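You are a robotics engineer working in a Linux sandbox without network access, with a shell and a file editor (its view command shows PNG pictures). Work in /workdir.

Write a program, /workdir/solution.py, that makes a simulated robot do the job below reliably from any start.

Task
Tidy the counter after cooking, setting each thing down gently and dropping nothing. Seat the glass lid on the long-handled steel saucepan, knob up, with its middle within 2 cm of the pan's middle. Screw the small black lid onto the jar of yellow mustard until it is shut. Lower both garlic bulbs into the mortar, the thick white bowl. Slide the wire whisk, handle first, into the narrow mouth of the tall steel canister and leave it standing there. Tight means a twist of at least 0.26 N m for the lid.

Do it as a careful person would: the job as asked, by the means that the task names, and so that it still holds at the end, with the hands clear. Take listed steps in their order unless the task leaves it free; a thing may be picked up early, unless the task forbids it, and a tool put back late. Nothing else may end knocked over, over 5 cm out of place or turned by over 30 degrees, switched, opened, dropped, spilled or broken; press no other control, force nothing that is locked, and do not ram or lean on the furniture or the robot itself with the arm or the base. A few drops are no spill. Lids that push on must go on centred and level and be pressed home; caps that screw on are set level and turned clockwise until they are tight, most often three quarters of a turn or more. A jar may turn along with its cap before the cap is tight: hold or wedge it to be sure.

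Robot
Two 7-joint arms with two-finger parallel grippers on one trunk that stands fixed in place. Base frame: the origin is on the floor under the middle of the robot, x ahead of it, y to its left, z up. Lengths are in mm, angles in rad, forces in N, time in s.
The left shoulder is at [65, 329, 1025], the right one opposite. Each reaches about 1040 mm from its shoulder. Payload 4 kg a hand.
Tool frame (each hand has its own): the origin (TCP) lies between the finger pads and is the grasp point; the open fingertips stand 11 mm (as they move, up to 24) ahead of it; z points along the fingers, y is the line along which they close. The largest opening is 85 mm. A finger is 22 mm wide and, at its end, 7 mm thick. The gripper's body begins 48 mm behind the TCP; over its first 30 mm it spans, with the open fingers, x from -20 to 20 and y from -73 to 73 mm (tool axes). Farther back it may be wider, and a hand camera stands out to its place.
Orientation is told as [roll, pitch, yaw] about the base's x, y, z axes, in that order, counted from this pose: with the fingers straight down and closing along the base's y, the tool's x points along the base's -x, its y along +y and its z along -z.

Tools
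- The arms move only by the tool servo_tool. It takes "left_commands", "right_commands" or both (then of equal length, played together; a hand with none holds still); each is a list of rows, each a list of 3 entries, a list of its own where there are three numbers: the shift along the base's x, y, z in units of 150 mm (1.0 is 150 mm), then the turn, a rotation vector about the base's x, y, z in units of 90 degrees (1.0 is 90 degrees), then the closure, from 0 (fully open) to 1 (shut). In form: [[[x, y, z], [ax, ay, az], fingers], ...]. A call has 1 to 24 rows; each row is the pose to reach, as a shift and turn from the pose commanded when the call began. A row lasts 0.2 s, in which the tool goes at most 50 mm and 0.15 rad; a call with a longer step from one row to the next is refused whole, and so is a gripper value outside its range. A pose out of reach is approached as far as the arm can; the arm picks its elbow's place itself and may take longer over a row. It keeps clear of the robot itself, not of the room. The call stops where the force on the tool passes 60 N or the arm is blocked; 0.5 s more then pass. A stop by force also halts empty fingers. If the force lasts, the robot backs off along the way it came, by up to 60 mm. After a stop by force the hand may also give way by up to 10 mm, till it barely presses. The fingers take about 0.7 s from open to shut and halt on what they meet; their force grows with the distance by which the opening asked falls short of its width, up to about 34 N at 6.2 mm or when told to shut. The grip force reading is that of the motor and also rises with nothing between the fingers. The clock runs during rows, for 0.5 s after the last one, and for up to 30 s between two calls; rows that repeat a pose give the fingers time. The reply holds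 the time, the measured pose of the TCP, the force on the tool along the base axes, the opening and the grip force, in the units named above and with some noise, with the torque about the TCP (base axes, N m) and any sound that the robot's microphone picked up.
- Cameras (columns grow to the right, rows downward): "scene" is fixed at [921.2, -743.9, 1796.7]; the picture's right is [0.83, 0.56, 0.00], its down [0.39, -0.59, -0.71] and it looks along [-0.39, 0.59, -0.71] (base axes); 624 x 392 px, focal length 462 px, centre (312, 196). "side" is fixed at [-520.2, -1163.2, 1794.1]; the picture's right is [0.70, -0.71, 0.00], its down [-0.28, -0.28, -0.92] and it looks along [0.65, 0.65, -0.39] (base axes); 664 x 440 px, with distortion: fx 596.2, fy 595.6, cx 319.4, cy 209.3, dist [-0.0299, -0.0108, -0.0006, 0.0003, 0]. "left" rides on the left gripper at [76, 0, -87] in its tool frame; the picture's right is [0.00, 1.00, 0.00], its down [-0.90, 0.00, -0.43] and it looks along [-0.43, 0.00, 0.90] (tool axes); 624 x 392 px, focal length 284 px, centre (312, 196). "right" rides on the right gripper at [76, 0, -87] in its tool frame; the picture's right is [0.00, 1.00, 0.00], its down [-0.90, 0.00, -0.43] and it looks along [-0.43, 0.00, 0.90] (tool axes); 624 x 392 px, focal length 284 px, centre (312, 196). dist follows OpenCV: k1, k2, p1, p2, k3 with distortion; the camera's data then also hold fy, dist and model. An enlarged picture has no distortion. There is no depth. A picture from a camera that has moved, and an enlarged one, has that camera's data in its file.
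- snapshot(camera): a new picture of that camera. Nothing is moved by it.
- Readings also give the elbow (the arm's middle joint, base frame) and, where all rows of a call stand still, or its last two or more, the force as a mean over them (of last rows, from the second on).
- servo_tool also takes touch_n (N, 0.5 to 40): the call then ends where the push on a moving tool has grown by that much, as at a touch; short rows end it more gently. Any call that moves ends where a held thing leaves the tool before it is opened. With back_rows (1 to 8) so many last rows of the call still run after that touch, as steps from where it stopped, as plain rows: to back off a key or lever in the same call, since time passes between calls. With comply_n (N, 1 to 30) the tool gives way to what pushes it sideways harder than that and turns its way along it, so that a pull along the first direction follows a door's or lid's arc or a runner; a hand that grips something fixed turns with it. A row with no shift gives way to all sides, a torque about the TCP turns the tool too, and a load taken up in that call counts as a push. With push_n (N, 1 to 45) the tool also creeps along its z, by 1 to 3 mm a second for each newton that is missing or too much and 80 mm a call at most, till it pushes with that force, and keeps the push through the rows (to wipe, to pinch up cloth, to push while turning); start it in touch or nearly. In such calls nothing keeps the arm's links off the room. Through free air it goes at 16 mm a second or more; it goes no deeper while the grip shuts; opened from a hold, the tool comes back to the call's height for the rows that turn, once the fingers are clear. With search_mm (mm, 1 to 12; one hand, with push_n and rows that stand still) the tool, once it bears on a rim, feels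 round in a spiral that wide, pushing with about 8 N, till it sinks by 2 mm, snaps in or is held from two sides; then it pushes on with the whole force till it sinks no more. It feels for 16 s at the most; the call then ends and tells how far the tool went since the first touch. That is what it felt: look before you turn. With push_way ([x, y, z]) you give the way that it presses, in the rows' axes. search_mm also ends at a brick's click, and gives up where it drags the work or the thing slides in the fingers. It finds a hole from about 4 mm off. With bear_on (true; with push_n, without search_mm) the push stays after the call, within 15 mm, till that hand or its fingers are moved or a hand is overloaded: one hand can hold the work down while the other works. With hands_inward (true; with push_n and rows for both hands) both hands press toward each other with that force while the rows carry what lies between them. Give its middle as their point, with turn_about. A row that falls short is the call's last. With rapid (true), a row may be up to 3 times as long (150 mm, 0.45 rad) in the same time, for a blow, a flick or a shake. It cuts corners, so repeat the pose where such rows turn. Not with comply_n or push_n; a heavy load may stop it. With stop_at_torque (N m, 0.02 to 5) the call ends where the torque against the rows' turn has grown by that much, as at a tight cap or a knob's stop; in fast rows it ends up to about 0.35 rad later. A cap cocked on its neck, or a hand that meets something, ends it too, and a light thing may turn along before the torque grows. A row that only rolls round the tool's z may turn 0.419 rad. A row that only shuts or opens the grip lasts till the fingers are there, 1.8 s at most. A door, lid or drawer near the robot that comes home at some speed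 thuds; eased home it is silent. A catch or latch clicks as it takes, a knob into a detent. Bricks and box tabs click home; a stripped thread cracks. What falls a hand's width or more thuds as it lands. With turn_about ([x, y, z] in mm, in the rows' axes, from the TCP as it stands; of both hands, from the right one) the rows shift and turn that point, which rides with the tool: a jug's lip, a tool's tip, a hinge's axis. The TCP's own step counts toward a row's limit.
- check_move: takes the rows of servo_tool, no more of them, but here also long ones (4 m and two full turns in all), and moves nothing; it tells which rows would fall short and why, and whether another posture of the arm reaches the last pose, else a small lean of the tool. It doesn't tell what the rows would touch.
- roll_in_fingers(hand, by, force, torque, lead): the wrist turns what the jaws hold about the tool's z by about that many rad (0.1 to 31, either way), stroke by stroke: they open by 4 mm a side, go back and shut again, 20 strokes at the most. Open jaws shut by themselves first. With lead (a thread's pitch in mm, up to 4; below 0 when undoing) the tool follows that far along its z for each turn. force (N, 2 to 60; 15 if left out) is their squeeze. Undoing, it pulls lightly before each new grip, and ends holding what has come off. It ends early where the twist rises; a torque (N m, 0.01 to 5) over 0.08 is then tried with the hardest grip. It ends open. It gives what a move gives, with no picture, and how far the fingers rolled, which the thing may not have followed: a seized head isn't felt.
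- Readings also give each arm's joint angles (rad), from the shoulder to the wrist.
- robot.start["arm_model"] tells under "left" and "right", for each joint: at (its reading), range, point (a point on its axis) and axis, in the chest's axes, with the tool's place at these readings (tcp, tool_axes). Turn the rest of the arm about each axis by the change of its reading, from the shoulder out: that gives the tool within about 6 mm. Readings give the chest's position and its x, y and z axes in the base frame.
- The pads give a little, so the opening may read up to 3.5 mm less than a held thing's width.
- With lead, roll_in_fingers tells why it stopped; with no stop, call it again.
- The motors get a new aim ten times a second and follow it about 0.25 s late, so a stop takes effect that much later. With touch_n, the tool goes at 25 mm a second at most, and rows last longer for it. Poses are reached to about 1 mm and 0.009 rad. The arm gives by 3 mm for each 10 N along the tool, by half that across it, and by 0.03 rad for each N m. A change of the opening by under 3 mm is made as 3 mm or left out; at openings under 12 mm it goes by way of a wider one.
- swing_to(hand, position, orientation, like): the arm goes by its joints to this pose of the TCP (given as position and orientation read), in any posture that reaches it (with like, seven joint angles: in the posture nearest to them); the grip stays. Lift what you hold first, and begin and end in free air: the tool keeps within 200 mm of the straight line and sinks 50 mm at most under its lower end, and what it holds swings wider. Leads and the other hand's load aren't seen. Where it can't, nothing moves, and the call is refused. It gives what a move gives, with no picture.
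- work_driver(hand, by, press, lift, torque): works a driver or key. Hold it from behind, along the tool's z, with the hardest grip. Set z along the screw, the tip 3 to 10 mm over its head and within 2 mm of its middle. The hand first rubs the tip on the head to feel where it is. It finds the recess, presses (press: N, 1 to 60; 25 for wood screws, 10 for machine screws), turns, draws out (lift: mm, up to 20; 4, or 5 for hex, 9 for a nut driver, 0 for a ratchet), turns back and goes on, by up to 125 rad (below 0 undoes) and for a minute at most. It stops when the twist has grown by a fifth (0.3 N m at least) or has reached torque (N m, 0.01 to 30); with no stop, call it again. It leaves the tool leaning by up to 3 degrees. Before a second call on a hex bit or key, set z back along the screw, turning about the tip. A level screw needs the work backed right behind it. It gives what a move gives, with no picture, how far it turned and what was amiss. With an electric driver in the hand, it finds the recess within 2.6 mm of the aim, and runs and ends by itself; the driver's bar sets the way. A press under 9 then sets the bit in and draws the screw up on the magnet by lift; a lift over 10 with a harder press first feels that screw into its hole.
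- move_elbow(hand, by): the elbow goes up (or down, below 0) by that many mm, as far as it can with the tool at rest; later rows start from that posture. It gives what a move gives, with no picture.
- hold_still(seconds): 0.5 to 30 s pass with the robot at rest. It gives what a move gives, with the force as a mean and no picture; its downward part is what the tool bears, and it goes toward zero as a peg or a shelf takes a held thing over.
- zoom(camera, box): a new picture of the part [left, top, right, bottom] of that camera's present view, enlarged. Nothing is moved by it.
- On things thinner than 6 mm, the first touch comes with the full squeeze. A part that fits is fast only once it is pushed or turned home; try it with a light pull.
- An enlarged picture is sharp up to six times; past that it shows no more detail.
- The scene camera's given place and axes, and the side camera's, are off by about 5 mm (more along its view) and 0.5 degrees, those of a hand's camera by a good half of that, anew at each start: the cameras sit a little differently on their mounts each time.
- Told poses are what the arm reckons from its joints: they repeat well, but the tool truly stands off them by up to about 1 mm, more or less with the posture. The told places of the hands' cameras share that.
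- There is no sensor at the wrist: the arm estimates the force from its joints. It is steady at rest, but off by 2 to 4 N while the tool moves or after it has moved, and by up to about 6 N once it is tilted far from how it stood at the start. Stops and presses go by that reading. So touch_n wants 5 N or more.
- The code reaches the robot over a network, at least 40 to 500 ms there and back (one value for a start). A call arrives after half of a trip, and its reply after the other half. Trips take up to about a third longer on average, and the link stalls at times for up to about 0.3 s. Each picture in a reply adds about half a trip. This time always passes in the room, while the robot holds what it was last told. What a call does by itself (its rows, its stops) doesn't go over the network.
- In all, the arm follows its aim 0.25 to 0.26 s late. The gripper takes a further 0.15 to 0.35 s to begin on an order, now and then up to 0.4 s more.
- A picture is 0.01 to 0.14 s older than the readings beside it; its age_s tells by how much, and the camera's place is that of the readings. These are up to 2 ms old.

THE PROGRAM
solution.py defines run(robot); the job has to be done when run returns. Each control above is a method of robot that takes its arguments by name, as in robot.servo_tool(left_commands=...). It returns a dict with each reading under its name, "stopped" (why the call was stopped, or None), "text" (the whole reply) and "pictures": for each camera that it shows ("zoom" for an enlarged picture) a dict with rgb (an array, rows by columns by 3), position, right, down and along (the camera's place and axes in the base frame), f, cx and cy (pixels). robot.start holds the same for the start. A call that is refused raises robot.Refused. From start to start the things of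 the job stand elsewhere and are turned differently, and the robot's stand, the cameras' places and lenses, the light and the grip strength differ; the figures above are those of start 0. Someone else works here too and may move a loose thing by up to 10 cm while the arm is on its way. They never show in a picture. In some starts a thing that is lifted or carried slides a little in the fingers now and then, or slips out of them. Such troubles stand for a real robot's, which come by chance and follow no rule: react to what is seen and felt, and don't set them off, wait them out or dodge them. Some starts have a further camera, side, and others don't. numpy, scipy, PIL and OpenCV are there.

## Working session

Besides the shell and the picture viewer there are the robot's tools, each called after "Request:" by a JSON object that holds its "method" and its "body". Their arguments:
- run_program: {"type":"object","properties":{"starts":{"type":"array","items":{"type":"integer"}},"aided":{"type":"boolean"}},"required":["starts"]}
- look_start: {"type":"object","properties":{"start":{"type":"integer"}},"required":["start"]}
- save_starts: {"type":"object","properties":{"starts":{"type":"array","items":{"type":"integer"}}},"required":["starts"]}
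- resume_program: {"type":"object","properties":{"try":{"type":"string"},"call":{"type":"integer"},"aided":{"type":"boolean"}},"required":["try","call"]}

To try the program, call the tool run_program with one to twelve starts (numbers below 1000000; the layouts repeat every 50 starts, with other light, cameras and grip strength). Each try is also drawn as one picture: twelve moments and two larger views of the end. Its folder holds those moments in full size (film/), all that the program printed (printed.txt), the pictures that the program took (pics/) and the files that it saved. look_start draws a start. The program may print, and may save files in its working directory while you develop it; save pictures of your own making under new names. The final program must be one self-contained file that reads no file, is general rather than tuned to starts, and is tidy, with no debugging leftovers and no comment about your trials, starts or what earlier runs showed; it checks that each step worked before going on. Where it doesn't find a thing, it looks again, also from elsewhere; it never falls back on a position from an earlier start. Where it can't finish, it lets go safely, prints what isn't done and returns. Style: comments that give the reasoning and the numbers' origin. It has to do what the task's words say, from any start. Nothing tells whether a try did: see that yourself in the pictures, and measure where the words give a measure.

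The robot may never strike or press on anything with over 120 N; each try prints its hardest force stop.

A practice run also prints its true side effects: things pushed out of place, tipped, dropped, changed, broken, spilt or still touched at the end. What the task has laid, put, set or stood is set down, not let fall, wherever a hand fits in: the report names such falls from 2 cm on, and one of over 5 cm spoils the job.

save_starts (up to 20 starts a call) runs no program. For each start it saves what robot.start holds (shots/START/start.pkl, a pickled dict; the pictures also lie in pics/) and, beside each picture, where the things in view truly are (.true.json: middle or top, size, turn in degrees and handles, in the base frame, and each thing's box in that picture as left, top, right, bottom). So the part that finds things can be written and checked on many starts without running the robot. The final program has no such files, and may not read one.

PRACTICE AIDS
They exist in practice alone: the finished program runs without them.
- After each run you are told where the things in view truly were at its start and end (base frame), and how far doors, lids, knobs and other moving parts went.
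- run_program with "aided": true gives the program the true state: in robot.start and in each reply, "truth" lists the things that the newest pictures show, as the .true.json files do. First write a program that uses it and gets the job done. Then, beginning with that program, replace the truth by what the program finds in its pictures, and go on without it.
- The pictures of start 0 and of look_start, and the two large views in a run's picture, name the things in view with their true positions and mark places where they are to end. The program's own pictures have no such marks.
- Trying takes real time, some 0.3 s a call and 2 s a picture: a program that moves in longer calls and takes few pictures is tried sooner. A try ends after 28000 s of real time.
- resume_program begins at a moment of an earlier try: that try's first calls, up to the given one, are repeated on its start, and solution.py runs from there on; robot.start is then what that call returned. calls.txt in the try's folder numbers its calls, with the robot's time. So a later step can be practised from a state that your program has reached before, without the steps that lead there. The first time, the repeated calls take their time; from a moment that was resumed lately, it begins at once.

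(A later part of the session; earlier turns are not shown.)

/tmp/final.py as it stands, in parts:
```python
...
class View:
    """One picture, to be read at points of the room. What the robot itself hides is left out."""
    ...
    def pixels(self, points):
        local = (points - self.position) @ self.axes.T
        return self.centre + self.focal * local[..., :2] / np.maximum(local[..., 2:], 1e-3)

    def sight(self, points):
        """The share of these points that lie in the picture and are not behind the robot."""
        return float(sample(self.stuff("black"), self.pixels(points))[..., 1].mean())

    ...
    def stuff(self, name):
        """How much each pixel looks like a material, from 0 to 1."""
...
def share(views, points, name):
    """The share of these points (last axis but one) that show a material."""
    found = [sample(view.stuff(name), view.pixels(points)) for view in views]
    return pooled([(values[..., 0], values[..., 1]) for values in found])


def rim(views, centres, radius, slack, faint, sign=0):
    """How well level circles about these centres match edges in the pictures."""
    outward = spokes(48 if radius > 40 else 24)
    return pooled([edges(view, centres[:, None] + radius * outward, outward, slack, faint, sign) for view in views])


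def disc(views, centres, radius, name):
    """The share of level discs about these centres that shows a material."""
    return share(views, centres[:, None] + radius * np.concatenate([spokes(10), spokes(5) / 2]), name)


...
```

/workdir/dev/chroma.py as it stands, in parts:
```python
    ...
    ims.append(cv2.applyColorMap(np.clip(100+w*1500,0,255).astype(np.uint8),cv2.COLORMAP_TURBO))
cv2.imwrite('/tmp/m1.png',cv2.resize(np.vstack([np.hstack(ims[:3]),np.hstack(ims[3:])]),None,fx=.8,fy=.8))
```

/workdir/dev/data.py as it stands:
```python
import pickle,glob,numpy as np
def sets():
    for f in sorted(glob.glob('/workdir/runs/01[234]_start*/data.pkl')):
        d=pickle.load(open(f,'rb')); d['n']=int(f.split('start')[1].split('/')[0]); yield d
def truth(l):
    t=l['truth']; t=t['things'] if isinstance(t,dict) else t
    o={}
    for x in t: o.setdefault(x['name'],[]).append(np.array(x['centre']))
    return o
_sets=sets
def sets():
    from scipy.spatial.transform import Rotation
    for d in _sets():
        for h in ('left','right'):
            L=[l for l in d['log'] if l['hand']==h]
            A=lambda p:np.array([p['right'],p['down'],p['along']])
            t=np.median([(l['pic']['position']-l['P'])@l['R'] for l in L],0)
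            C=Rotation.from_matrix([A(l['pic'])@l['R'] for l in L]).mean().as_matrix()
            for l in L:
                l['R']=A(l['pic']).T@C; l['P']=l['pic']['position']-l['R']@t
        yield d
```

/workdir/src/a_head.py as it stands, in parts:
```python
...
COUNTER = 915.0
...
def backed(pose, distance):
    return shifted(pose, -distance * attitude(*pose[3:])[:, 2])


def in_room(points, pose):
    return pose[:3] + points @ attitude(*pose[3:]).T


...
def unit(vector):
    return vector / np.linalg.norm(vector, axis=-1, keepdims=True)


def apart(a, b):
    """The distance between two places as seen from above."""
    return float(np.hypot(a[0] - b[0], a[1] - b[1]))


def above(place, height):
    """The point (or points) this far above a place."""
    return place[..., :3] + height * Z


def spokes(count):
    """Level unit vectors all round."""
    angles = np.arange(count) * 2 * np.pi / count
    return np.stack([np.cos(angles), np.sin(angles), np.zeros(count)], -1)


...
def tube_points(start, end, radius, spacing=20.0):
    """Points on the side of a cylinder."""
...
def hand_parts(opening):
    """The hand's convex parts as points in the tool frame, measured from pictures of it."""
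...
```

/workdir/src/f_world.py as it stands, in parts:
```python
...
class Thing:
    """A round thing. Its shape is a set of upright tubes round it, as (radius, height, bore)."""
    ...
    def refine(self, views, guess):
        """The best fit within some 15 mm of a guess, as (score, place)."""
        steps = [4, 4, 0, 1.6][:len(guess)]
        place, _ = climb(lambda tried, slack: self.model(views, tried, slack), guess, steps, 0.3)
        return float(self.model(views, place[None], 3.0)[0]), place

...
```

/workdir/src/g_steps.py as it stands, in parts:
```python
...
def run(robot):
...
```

```bash
cd /workdir; cat > dev/off.py <<'E'
import pickle,glob,sys,os,numpy as np,cv2
exec(''.join(open(f).read() for f in sorted(glob.glob('/workdir/src/[a-z]_*.py'))))
def load(run):
    d=glob.glob(f'/workdir/runs/{run}*')[0] if not run.startswith('/') else run
    D=pickle.load(open(d+'/data.pkl','rb')); files=sorted(f for f in glob.glob(d+'/pics/*.png') if not os.path.basename(f).startswith('000'))
    files.sort(key=lambda f:int(os.path.basename(f).split('_')[0]))
    assert len(files)==len(D),(len(files),len(D))
    for l,f in zip(D,files): l['file']=f; l['run']=os.path.basename(d)
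    return D
def hid(l,loads=True):
    o=[]
    for a in l['arms'].values():
        o+=[in_room(p,a['pose']) for p in hand_parts(a['opening'])]+[tube_points(backed(a['pose'],309.5)[:3],a['elbow'],46)]
        if loads: o.append(in_room(a['load'],a['pose']))
    return o
def view(l,loads=True,fix=None):
    p=dict(l['pic'],rgb=cv2.imread(l['file'])[...,::-1])
    return View(p,hid(l,loads),l['arms'][l['cam']]['fix'] if fix is None else fix)
def tru(l,name): return [np.array(x['centre']) for x in l['truth'] if x['name']==name]
def sheet(ls,cols=3,scale=0.8,loads=True,draw=None):
    ims=[]
    for l in ls:
        im=cv2.imread(l['file']); v=view(l,loads)
        c,_=cv2.findContours((v.clear<0.5).astype(np.uint8),cv2.RETR_LIST,cv2.CHAIN_APPROX_SIMPLE); cv2.drawContours(im,c,-1,(0,0,255),1)
        if draw: draw(im,v,l)
        cv2.putText(im,f"{l['run'][-10:]} {l['n']} {l['cam']}",(4,14),0,0.5,(0,255,255)); ims.append(im)
    while len(ims)%cols: ims.append(ims[0]*0)
    m=np.vstack([np.hstack(ims[i:i+cols]) for i in range(0,len(ims),cols)])
    cv2.imwrite('/tmp/m1.png',cv2.resize(m,None,fx=scale,fy=scale,interpolation=cv2.INTER_AREA))
def dots(im,v,pts,c=(0,255,0)):
    for p in v.pixels(np.reshape(pts,(-1,3))): cv2.circle(im,(int(p[0]),int(p[1])),1,c,-1)
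E
python3 - <<'E'
exec(open('/workdir/dev/off.py').read())
D=load('015'); B={l['n']:l for l in D}
print(D[-1]['arms']['left']['fix'],D[-1]['arms']['right']['fix'])
print([(l['n'],l['cam'][0],l['where'].split('>')[0]) for l in D if l['n']>150])
sheet([B[n] for n in (5,13,36,42,43,109,117,120,133)])
E
grep -v " servo " runs/015_start0/log.txt | cut -c1-220 | sed -n '76,90p'
```

```text
[-1.6625   1.64375  3.125    0.25   ] [ 0.64375  -3.10625  -0.625     0.171875]
[(151, 'l', 'grip'), (154, 'l', 'grip'), (164, 'r', 'grip'), (166, 'r', 'grip'), (181, 'l', 'survey'), (184, 'l', 'survey'), (189, 'r', 'survey'), (192, 'r', 'survey'), (197, 'l', 'inspect'), (199, 'l', 'inspect'), (202, 'l', 'inspect'), (207, 'l', 'grip'), (210, 'l', 'grip'), (220, 'r', 'grip'), (222, 'r', 'grip'), (237, 'l', 'survey'), (240, 'l', 'survey'), (245, 'r', 'survey'), (248, 'r', 'survey'), (253, 'l', 'inspect'), (255, 'l', 'inspect'), (261, 'r', 'grip'), (264, 'r', 'grip'), (271, 'r', 'stow_garlic'), (274, 'r', 'stow_garlic'), (276, 'r', 'stow_garlic'), (289, 'l', 'survey'), (292, 'l', 'survey'), (297, 'r', 'survey'), (300, 'r', 'survey'), (303, 'r', 'inspect'), (305, 'r', 'inspect'), (310, 'l', 'inspect'), (312, 'l', 'inspect'), (317, 'r', 'inspect'), (321, 'r', 'grip'), (324, 'r', 'grip'), (331, 'r', 'stow_garlic'), (334, 'r', 'stow_garlic'), (336, 'r', 'stow_garlic'), (348, 'l', 'survey'), (351, 'l', 'survey'), (356, 'r', 'survey'), (359, 'r', 'survey'), (364, 'l', 'inspect'), (366, 'l', 'inspect'), (371, 'r', 'inspect'), (373, 'r', 'inspect'), (375, 'r', 'inspect'), (379, 'r', 'grip'), (382, 'r', 'grip'), (392, 'l', 'sheathe_whisk'), (395, 'l', 'sheathe_whisk'), (397, 'r', 'sheathe_whisk'), (400, 'l', 'sheathe_whisk'), (407, 'l', 'sheathe_whisk'), (408, 'r', 'sheathe_whisk')]
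164 PIC right grip>has_moved>look>pictures [('lid', '[1 -0 16]', 1)]
       garlic[730 -86]0.55[-5.0 3.5]
166 PIC right grip>has_moved>look>pictures [('lid', '[1 -0 16]', 1)]
       garlic[731 -86]0.56[-4.2 3.0]
   TROUBLE ('the jar is not where it seemed to be',) close_jar>grip>has_moved>_ti
   rests -1.1
177 t387 R swing let_go>park>swing [429.4 -420.1 1284.9 -0.2 42.2 -0.2] w80.0 F[1 -2 -0] q[-0.1 -0.3 0.2 1.6 -0.2 1.2 0.4]   
181 PIC left survey>pictures 
184 PIC left survey>pictures 
189 PIC right survey>pictures 
192 PIC right survey>pictures 
197 PIC left inspect>has_moved>look>pictures 
       saucepan[771 170]0.80[0.8 0.5] black lid[594 260]0.80[4.2 -0.5] mortar[859 -39]0.75[-1.0 -2.0] garlic[734 -85]0.64[-0.5 3.8] garlic[617 -86]0.63[5.0 3.0]
199 PIC left inspect>has_moved>look>pictures 
       saucepan[771 170]0.80[0.8 0.5] black lid[594 260]0.79[4.2 -0.8] mortar[862 -38]0.78[1.8 -1.2] garlic[734 -85]0.65[-0.5 3.8] garlic[617 -86]0.62[4.8 2.8]
```

View /tmp/m1.png

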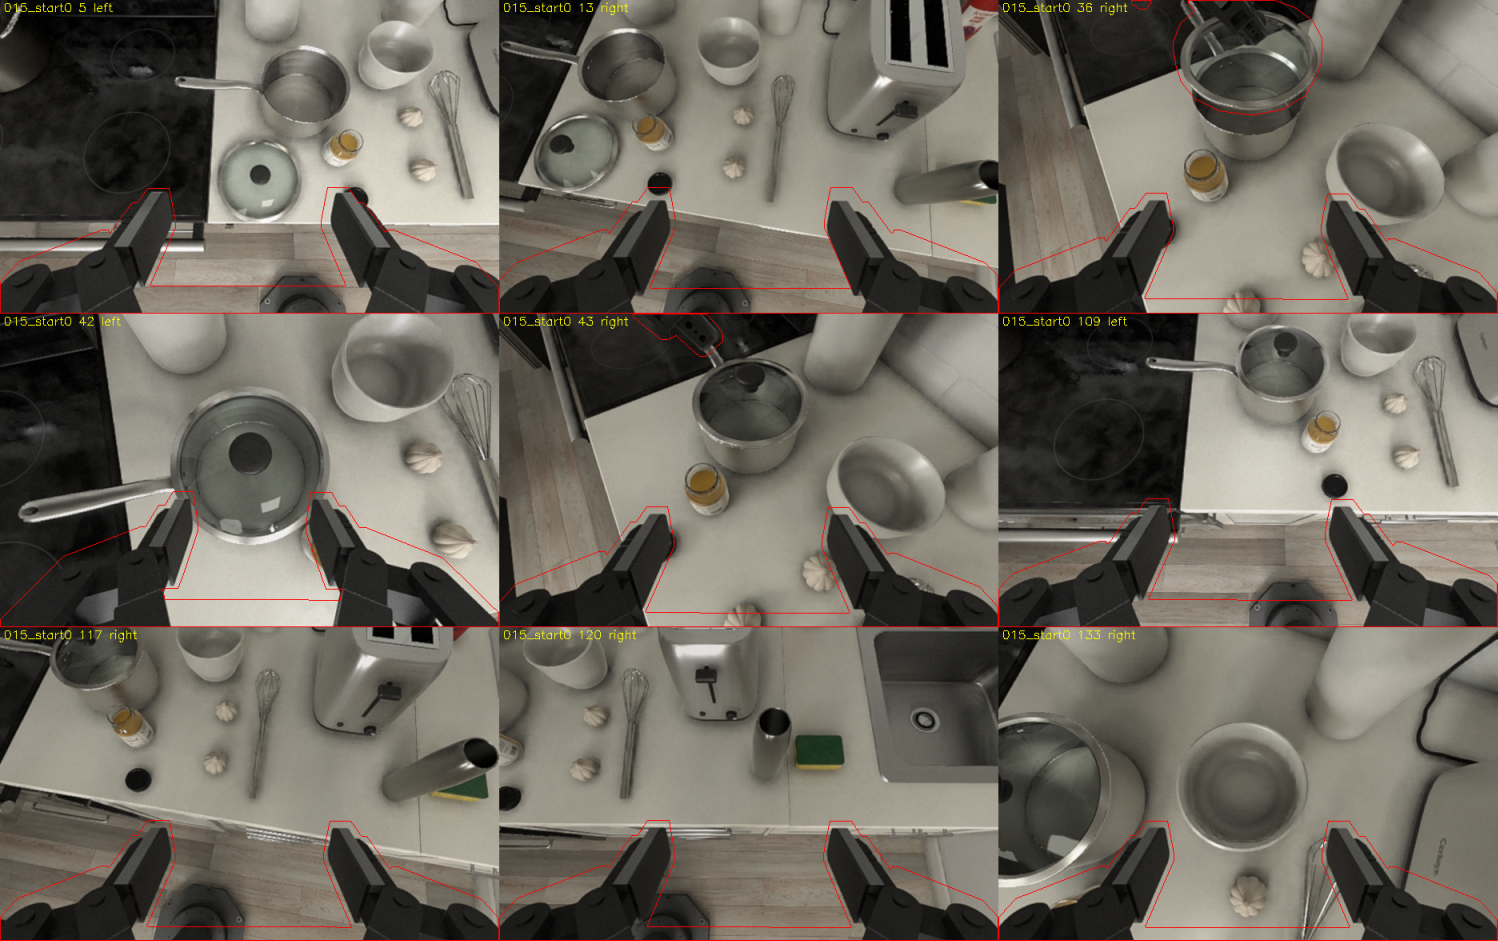

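```bash
cd /workdir; python3 - <<'E'
exec(open('/workdir/dev/off.py').read())
D=load('015'); B={l['n']:l for l in D}
sheet([B[n] for n in (164,271,274,392,395,397,400,407,408)],loads=True)
E
grep -v " servo " runs/015_start0/log.txt | cut -c1-220 | grep -A1 -E "^(261|264|271|274|276|379|382|397) "; grep -E "^(15[5-9]|16[0-3]|38[3-9]|39[0-9]|40[0-9]) " runs/015_start0/log.txt | cut -c1-200
```

```text
261 PIC right grip>has_moved>look>pictures 
       jar[652 86]0.59[2.2 -4.0] garlic[737 -89]1.19[1.8 0.0] garlic[614 -86]0.57[2.2 2.5]
264 PIC right grip>has_moved>look>pictures 
       garlic[736 -89]1.19[1.5 -0.2]
271 PIC right stow_garlic>has_moved>look>pictures [('garlic bulb', '[0 -1 10]', 14)]
       mortar[862 -38]0.81[2.0 -1.5]
274 PIC right stow_garlic>has_moved>look>pictures [('garlic bulb', '[1 -1 11]', 14)]
       
276 PIC right stow_garlic>has_moved>look>pictures [('garlic bulb', '[1 -1 11]', 14)]
       
--
379 PIC right grip>has_moved>look>pictures 
       mortar[860 -32]0.43[-0.2 4.5] whisk[700 -171 -0]0.86[1.8 2.2] garlic[736 -89]0.83[-0.5 1.0]
382 PIC right grip>has_moved>look>pictures 
       whisk[699 -173 1]0.56[1.0 0.2] garlic[736 -91]0.76[0.2 -1.2]
--
397 PIC right sheathe_whisk>pictures [('whisk', '[-60 -1 -0]', 1)]
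   WHISK 0.92 [-204.7 -3.2 -23.5] [0.987 0.015 0.162] centre [621.7 -460.6 1276.2] [([621.0, -461.0, 1276.0], 1)]
155 t335 L servo close_jar>pick>grip>move [549.4 60.9 972.5 -28.8 -0.3 -0.2] w68.5 F[-1 -1 2] q[0.4 0.7 -0.1 1.2 0.1 1.3 -0.0]   
156 t337 L servo pick>grip>feel>creep [549.4 61.1 937.9 -28.8 -0.3 -0.2] w68.5 F[1 -2 2] q[0.4 0.7 -0.1 1.2 0.1 1.2 -0.0]   
157 t339 L servo close_jar>pick>grip>open_to [549.5 61.1 938.6 -28.9 0.2 0.0] w50.8 F[0 -2 1] q[0.4 0.7 -0.1 1.2 0.1 1.2 -0.0]   
158 t341 L servo close_jar>pick>move [549.4 61.1 958.3 -28.9 0.2 0.0] w50.8 F[-1 -1 2] q[0.4 0.7 -0.1 1.2 0.1 1.3 -0.0]   
159 t346 L servo close_jar>travel [588.5 255.5 1013.3 43.0 -0.0 -0.1] w50.8 F[0 -2 1] q[0.2 0.6 0.2 1.2 -0.1 1.4 -0.8]   
160 t348 L servo close_jar>travel [589.6 259.3 953.9 44.8 -0.0 0.0] w50.8 F[0 -2 2] q[0.2 0.6 0.2 1.3 -0.1 1.2 -0.8]   
161 t354 R servo close_jar>grip>travel [556.2 47.8 984.8 25.1 75.0 -0.1] w85.0 F[1 -6 -1] q[1.4 0.8 0.8 2.2 -0.2 -0.9 -0.5]   
162 t355 R servo close_jar>grip>open_to [556.1 48.0 984.6 25.1 75.0 -0.1] w80.5 F[1 -6 -0] q[1.4 0.8 0.8 2.2 -0.2 -0.9 -0.5]   
383 t833 R servo sheathe_whisk>pick>grip>move [752.0 -172.0 979.8 0.9 14.7 -0.1] w62.5 F[-1 -2 0] q[0.2 0.9 -0.3 0.8 0.3 1.3 -0.3]   
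384 t836 R servo pick>grip>feel>creep [761.1 -171.4 945.2 1.3 15.2 0.2] w62.5 F[-0 -1 -1] q[0.1 0.9 -0.3 0.8 0.3 1.2 -0.3]   
385 t838 R servo sheathe_whisk>pick>grip>open_to [761.2 -171.1 946.1 1.9 15.2 0.2] w36.5 F[0 -0 -1] q[0.1 0.9 -0.3 0.8 0.3 1.2 -0.3]   
386 t840 R servo sheathe_whisk>pick>move [761.3 -171.4 965.6 1.9 15.3 0.2] w36.5 F[0 -2 -3] q[0.1 0.9 -0.3 0.8 0.3 1.2 -0.3]   
387 t846 R servo sheathe_whisk>travel [670.0 -349.2 1295.2 12.7 67.2 -0.3] w34.5 F[3 -2 -2] q[-1.1 0.2 -1.1 1.6 -0.6 0.4 0.8]   
388 t848 R servo sheathe_whisk>travel [610.9 -465.3 1334.8 19.8 101.1 -0.0] w34.5 F[5 -4 -3] q[-1.6 1.1 -1.9 1.9 -0.5 -0.1 1.5]   
389 t854 L servo sheathe_whisk>travel [439.7 -212.0 1256.2 -29.2 50.1 0.4] w85.0 F[-0 -0 -2] q[1.2 0.4 -0.0 1.1 0.6 1.0 -0.8]   
390 t856 L servo sheathe_whisk>travel [441.3 -337.2 1250.8 -34.8 51.9 -0.1] w85.0 F[-0 0 -0] q[1.2 0.7 -0.1 0.7 0.6 1.1 -0.7]   
392 PIC left sheathe_whisk>pictures [('whisk', '[-60 -1 -0]', 1)]
393 t861 L servo sheathe_whisk>travel [582.3 -247.1 1251.4 -80.2 52.1 0.1] w85.0 F[-1 -1 1] q[0.5 0.8 -0.7 0.4 0.0 1.2 0.6]   
395 PIC left sheathe_whisk>pictures [('whisk', '[-60 -1 -0]', 1)]
397 PIC right sheathe_whisk>pictures [('whisk', '[-60 -1 -0]', 1)]
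398 t866 R servo sheathe_whisk>move [610.8 -464.3 1321.1 20.2 99.3 -1.0] w32.8 F[4 -5 0] q[-1.6 1.1 -1.9 1.9 -0.4 -0.1 1.5]   
400 PIC left sheathe_whisk>pictures [('whisk', '[-55 -0 2]', 1)]
401 t871 R servo sheathe_whisk>feel>creep [610.3 -464.0 1271.0 19.8 99.3 -1.0] w32.8 F[3 -4 0] q[-1.5 1.2 -1.9 2.0 -0.4 -0.2 1.5]   
402 t876 R servo sheathe_whisk>move [610.6 -463.5 1151.0 19.7 99.3 -1.0] w32.8 F[3 -5 -0] q[-1.5 1.6 -1.8 2.1 -0.2 -0.3 1.7]   
403 t880 R servo sheathe_whisk>feel>creep [610.9 -464.1 1120.6 20.2 99.4 -1.0] w32.8 F[4 -7 0] q[-1.5 1.6 -1.8 2.1 -0.1 -0.3 1.7] STOP stopped in row 19 (right hand): the force on the tool changed by 
404 t882 R servo sheathe_whisk>release>open_to [611.7 -464.4 1120.2 20.3 99.3 -0.6] w85.0 F[4 -6 -0] q[-1.5 1.6 -1.8 2.1 -0.1 -0.3 1.7]   
405 t884 R servo sheathe_whisk>release>move [537.0 -492.1 1107.2 20.2 99.3 -0.6] w85.0 F[7 -6 1] q[-1.7 1.7 -1.7 2.2 -0.1 -0.1 1.7]   
407 PIC left sheathe_whisk>pictures 
408 PIC right sheathe_whisk>pictures 
409 t891 L servo park>travel [443.1 364.9 1282.3 -6.6 42.9 0.2] w85.0 F[-1 -1 -1] q[-0.6 -0.3 -0.1 1.6 -0.4 1.2 0.6]   
```

View /tmp/m1.png

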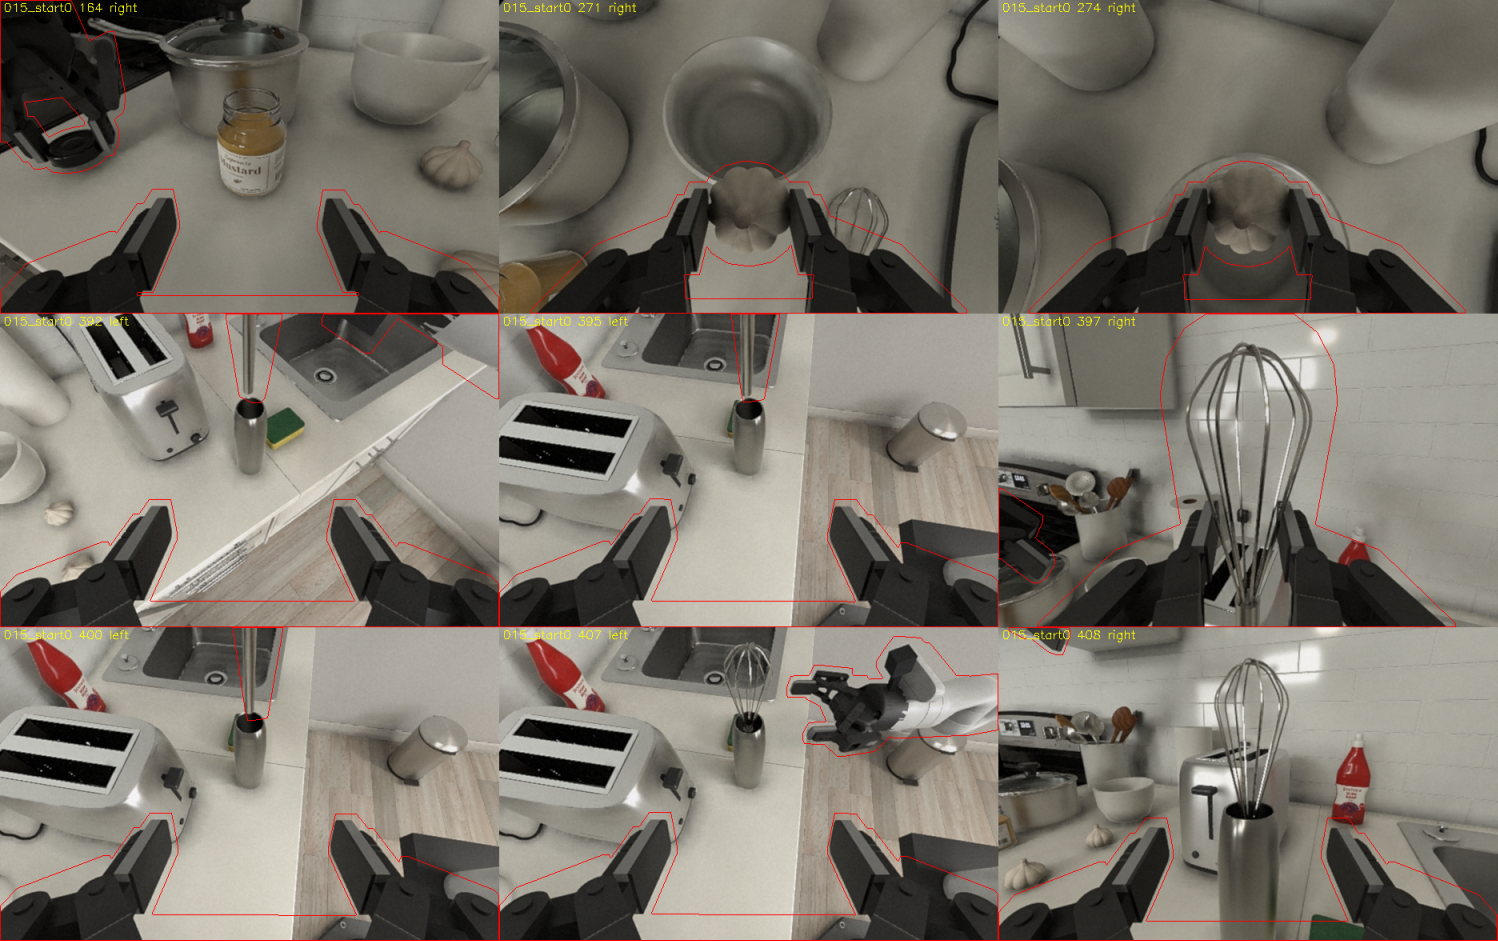

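```bash
cd /workdir; python3 - <<'E'
exec(open('/workdir/dev/off.py').read())
D=load('015'); B={l['n']:l for l in D}
ims=[]
for n in (164,146,36,78):
    l=B[n]; v=view(l); j=np.array([650,90,915.]); c=v.pixels(above(j,50)); k=v.focal*70/np.linalg.norm(v.position-above(j,50)); S=200/k
    M=np.array([[S,0,200-S*(c[0]-0.5)],[0,S,200-S*(c[1]-0.5)]])
    im=cv2.warpAffine(cv2.imread(l['file']),M,(400,400),flags=cv2.INTER_CUBIC); im=cv2.convertScaleAbs(im,alpha=1.4); a=im.copy()
    for h,r,col in ((86,22.5,(0,255,0)),(58,28,(255,0,0)),(44,30,(0,0,255)),(0,28,(255,255,0))):
        for p in v.pixels(above(j,h)+r*spokes(24)): cv2.circle(a,tuple(int(x) for x in (p-c)*S+200),1,col,-1)
    m=cv2.warpAffine((v.stuff('mustard')[...,0]*255).astype(np.uint8),M,(400,400))
    ims.append(np.vstack([im,a,np.dstack([m]*3)]))
cv2.imwrite('/tmp/m1.png',np.hstack(ims))
E
```

```text
(no output)
```

View /tmp/m1.png

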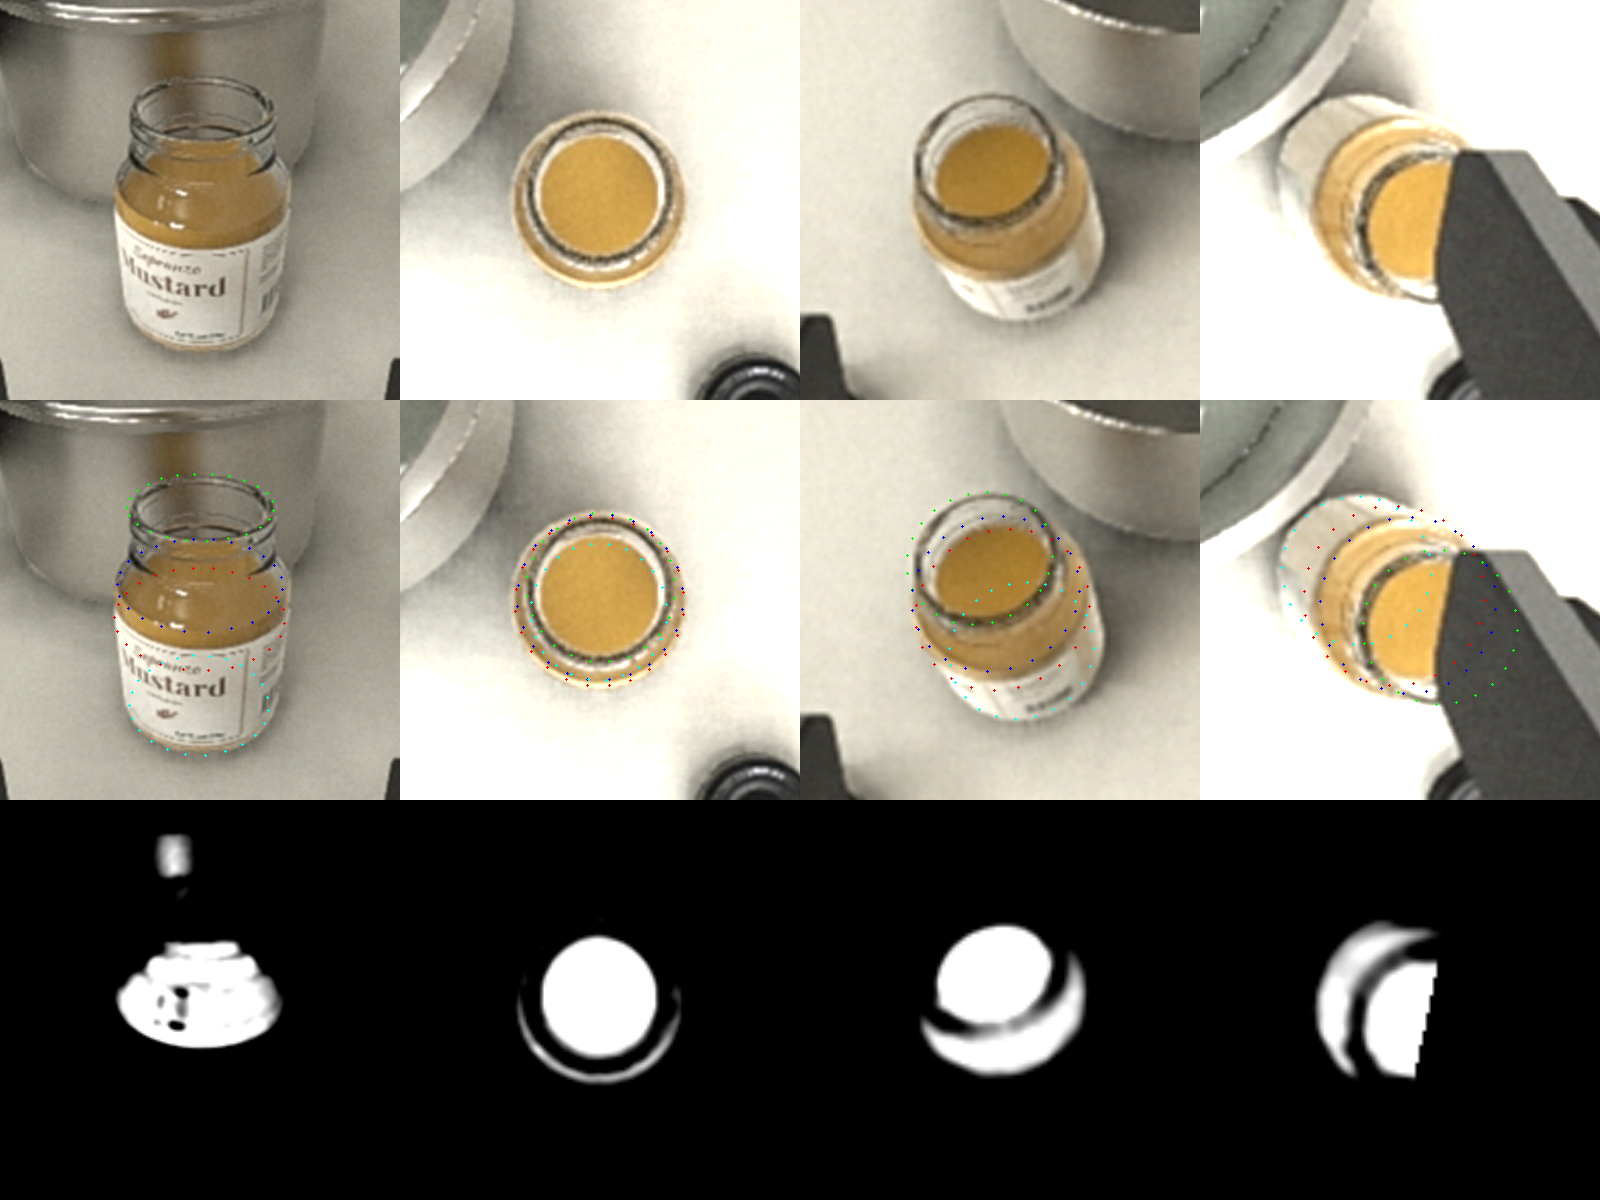

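```bash
cd /workdir; cat > dev/t_jar.py <<'E'
exec(open('/workdir/dev/off.py').read())
sys.path.insert(0,'/workdir/dev')
import data as dd
F=pickle.load(open('/workdir/dev/fix.pkl','rb'))
def oldviews(name,tags=None):
    for d in dd.sets():
        for l in d['log']:
            if tags and l['tag'] not in tags: continue
            for c in dd.truth(l).get(name,[]):
                v=View(l['pic'],[l['P']+p@l['R'].T for p in hand_parts(l['w'])],F[d['n'],l['hand']])
                yield l['tag'],v,np.array([*c[:2],COUNTER])
if __name__=='__main__':
    S=[(t,v,c) for t,v,c in oldviews('mustard jar') if v.sight(above(c,70)+30*spokes(12))>0.9 and apart(v.position,c)<330]
    for l in load('015'):
        if l['n']<230 and tru(l,'mustard jar'):
            v=view(l); c=np.array([650,90,915.])
            if v.sight(above(c,70)+30*spokes(12))>0.9 and apart(v.position,c)<330: S.append(('side' if l['n'] in(164,166,220,222) else 'new',v,c))
    el=np.array([np.degrees(np.arctan2(v.position[2]-c[2]-70,apart(v.position,c))) for t,v,c in S]); print(len(S),np.histogram(el,[0,35,50,60,70,90])[0])
    G=[el<35,(el>=35)&(el<60),el>=60]
    # which circles are edges at the true place?
    for sign in (1,-1):
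        print('sign',sign)
        for h in (54,60,66,70,74,78,81,84,87):
            row=[]
            for r in (18,20,22,24,26,28,30):
                x=np.array([rim([v],above(c,h)[None],r,2,0.05,sign)[0] for t,v,c in S]); row.append('/'.join(f'{10*x[g].mean():2.0f}' for g in G))
            print(h,'  '.join(row))
        break
E
python3 dev/t_jar.py
```

```text
113 [ 4 14 31 28 36]
sign 1
54 -1/-1/ 1  -0/-1/ 2  -0/ 0/ 1  -0/ 1/ 1   0/ 2/ 2   3/ 5/ 6   5/ 5/ 5
60 -0/ 0/ 3   1/ 1/ 3   1/ 2/ 1  -0/ 2/ 1   1/ 2/ 2   2/ 3/ 5  -1/ 4/ 4
66 -1/ 3/ 5  -3/ 2/ 3   0/ 2/-0   3/ 3/ 1   3/ 2/ 2   1/ 2/ 4   0/ 1/ 4
70  2/ 3/ 5  -0/ 4/ 2  -0/ 3/-0   3/ 2/ 2   2/ 1/ 2   0/ 1/ 4   1/ 1/ 4
74  1/ 4/ 4   1/ 4/-0   0/ 2/ 0   1/ 1/ 3   3/ 1/ 2   1/ 1/ 4   0/ 1/ 4
78  0/ 2/ 1  -0/ 1/-3   2/ 2/ 1   0/ 2/ 5  -0/ 2/ 3  -1/ 2/ 3   1/ 1/ 3
81 -0/-1/-0  -0/-2/-5  -1/ 2/ 3   1/ 4/ 6   1/ 3/ 3   1/ 2/ 3   0/ 1/ 2
84 -0/-4/-2  -2/-3/-5   3/ 3/ 4   3/ 5/ 6   2/ 3/ 3   0/ 1/ 2   0/ 0/ 2
87 -0/-2/-3   1/-3/-5   2/ 2/ 5   4/ 4/ 5   1/ 2/ 3   0/ 1/ 2   1/ 0/ 2
```

```bash
cd /workdir; cat >> dev/t_jar.py <<'E'
    def mk(hf,rf,hn,ro,ri,w,wb,ra=38):
        def m(views,places,slack):
            filling=disc(views,above(places,hf),rf,'mustard'); around=share(views,above(places,56)[:,None]+ra*spokes(16),'mustard')
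            s=max(slack,2); neck=above(places,hn)
            g=w*(rim(views,neck,ro+0.25*s,s,0.05,+1)+rim(views,neck,ri-0.25*s,s,0.05,-1))+wb*rim(views,above(places,54),29,s,0.05,+1)
            return np.minimum(filling/0.75,1)*(1-around)*(0.3+g)
        return m
    for name,m in (('old',like_jar),('a',mk(62,16,84,22.8,20.3,.3,.3)),('b',mk(62,16,84,22.5,20.6,.35,.2)),('c',mk(62,16,85,22.8,20.3,.3,.3)),('d',mk(62,16,83,22.8,20.3,.3,.3))):
        T=Thing('j',m,(30,80,0)); E=[];sc=[]
        for t,v,c in S:
            s,p=T.refine([v],c+[5,-4,0]); a=unit((c-v.position)*[1,1,0]); E.append([(p-c)@a,(p-c)@np.cross(Z,a)]); sc.append(s)
        E=np.array(E); sc=np.array(sc)
        print(name,' | '.join(f'{E[g].mean(0).round(1)} sd{E[g].std(0).round(1)} s{sc[g].min():.2f},{np.median(sc[g]):.2f}' for g in G+[np.array([t=="jar" for t,_,_ in S])]))
E
sed -i 's/for sign in (1,-1):/for sign in ():/' dev/t_jar.py; python3 dev/t_jar.py
```

```text
113 [ 4 14 31 28 36]
old [4.8 2. ] sd[0.8 0.4] s0.38,0.39 | [1.5 0.3] sd[2.7 1.3] s0.57,0.69 | [0.3 0. ] sd[1.4 1.1] s0.67,0.82 | [ 0. -0.] sd[0.9 0.6] s0.90,0.99
a [-2.4 -0. ] sd[0.1 0.2] s0.63,0.64 | [0.9 0.2] sd[1.5 1.1] s0.73,0.91 | [0.  0.1] sd[1.2 1.1] s0.76,0.99 | [-0.2 -0.1] sd[0.8 0.7] s0.98,1.07
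b [-1.9  0.2] sd[0.1 0.1] s0.58,0.60 | [1.1 0.2] sd[1.4 1.1] s0.73,0.91 | [0.  0.1] sd[1.2 1.1] s0.76,1.01 | [-0.2 -0.1] sd[0.8 0.7] s0.98,1.08
c [-4.2 -0.1] sd[0.1 0.2] s0.63,0.63 | [0.2 0.2] sd[1.4 1.1] s0.75,0.91 | [-0.3  0.1] sd[1.1 1.1] s0.77,0.99 | [-0.2 -0.2] sd[0.8 0.7] s0.98,1.07
d [-0.5  0. ] sd[0.3 0.1] s0.61,0.63 | [1.5 0.2] sd[1.5 1.1] s0.61,0.90 | [0.4 0.1] sd[1.4 1.1] s0.67,0.99 | [ 0.2 -0.2] sd[1.5 0.7] s0.67,1.08
```

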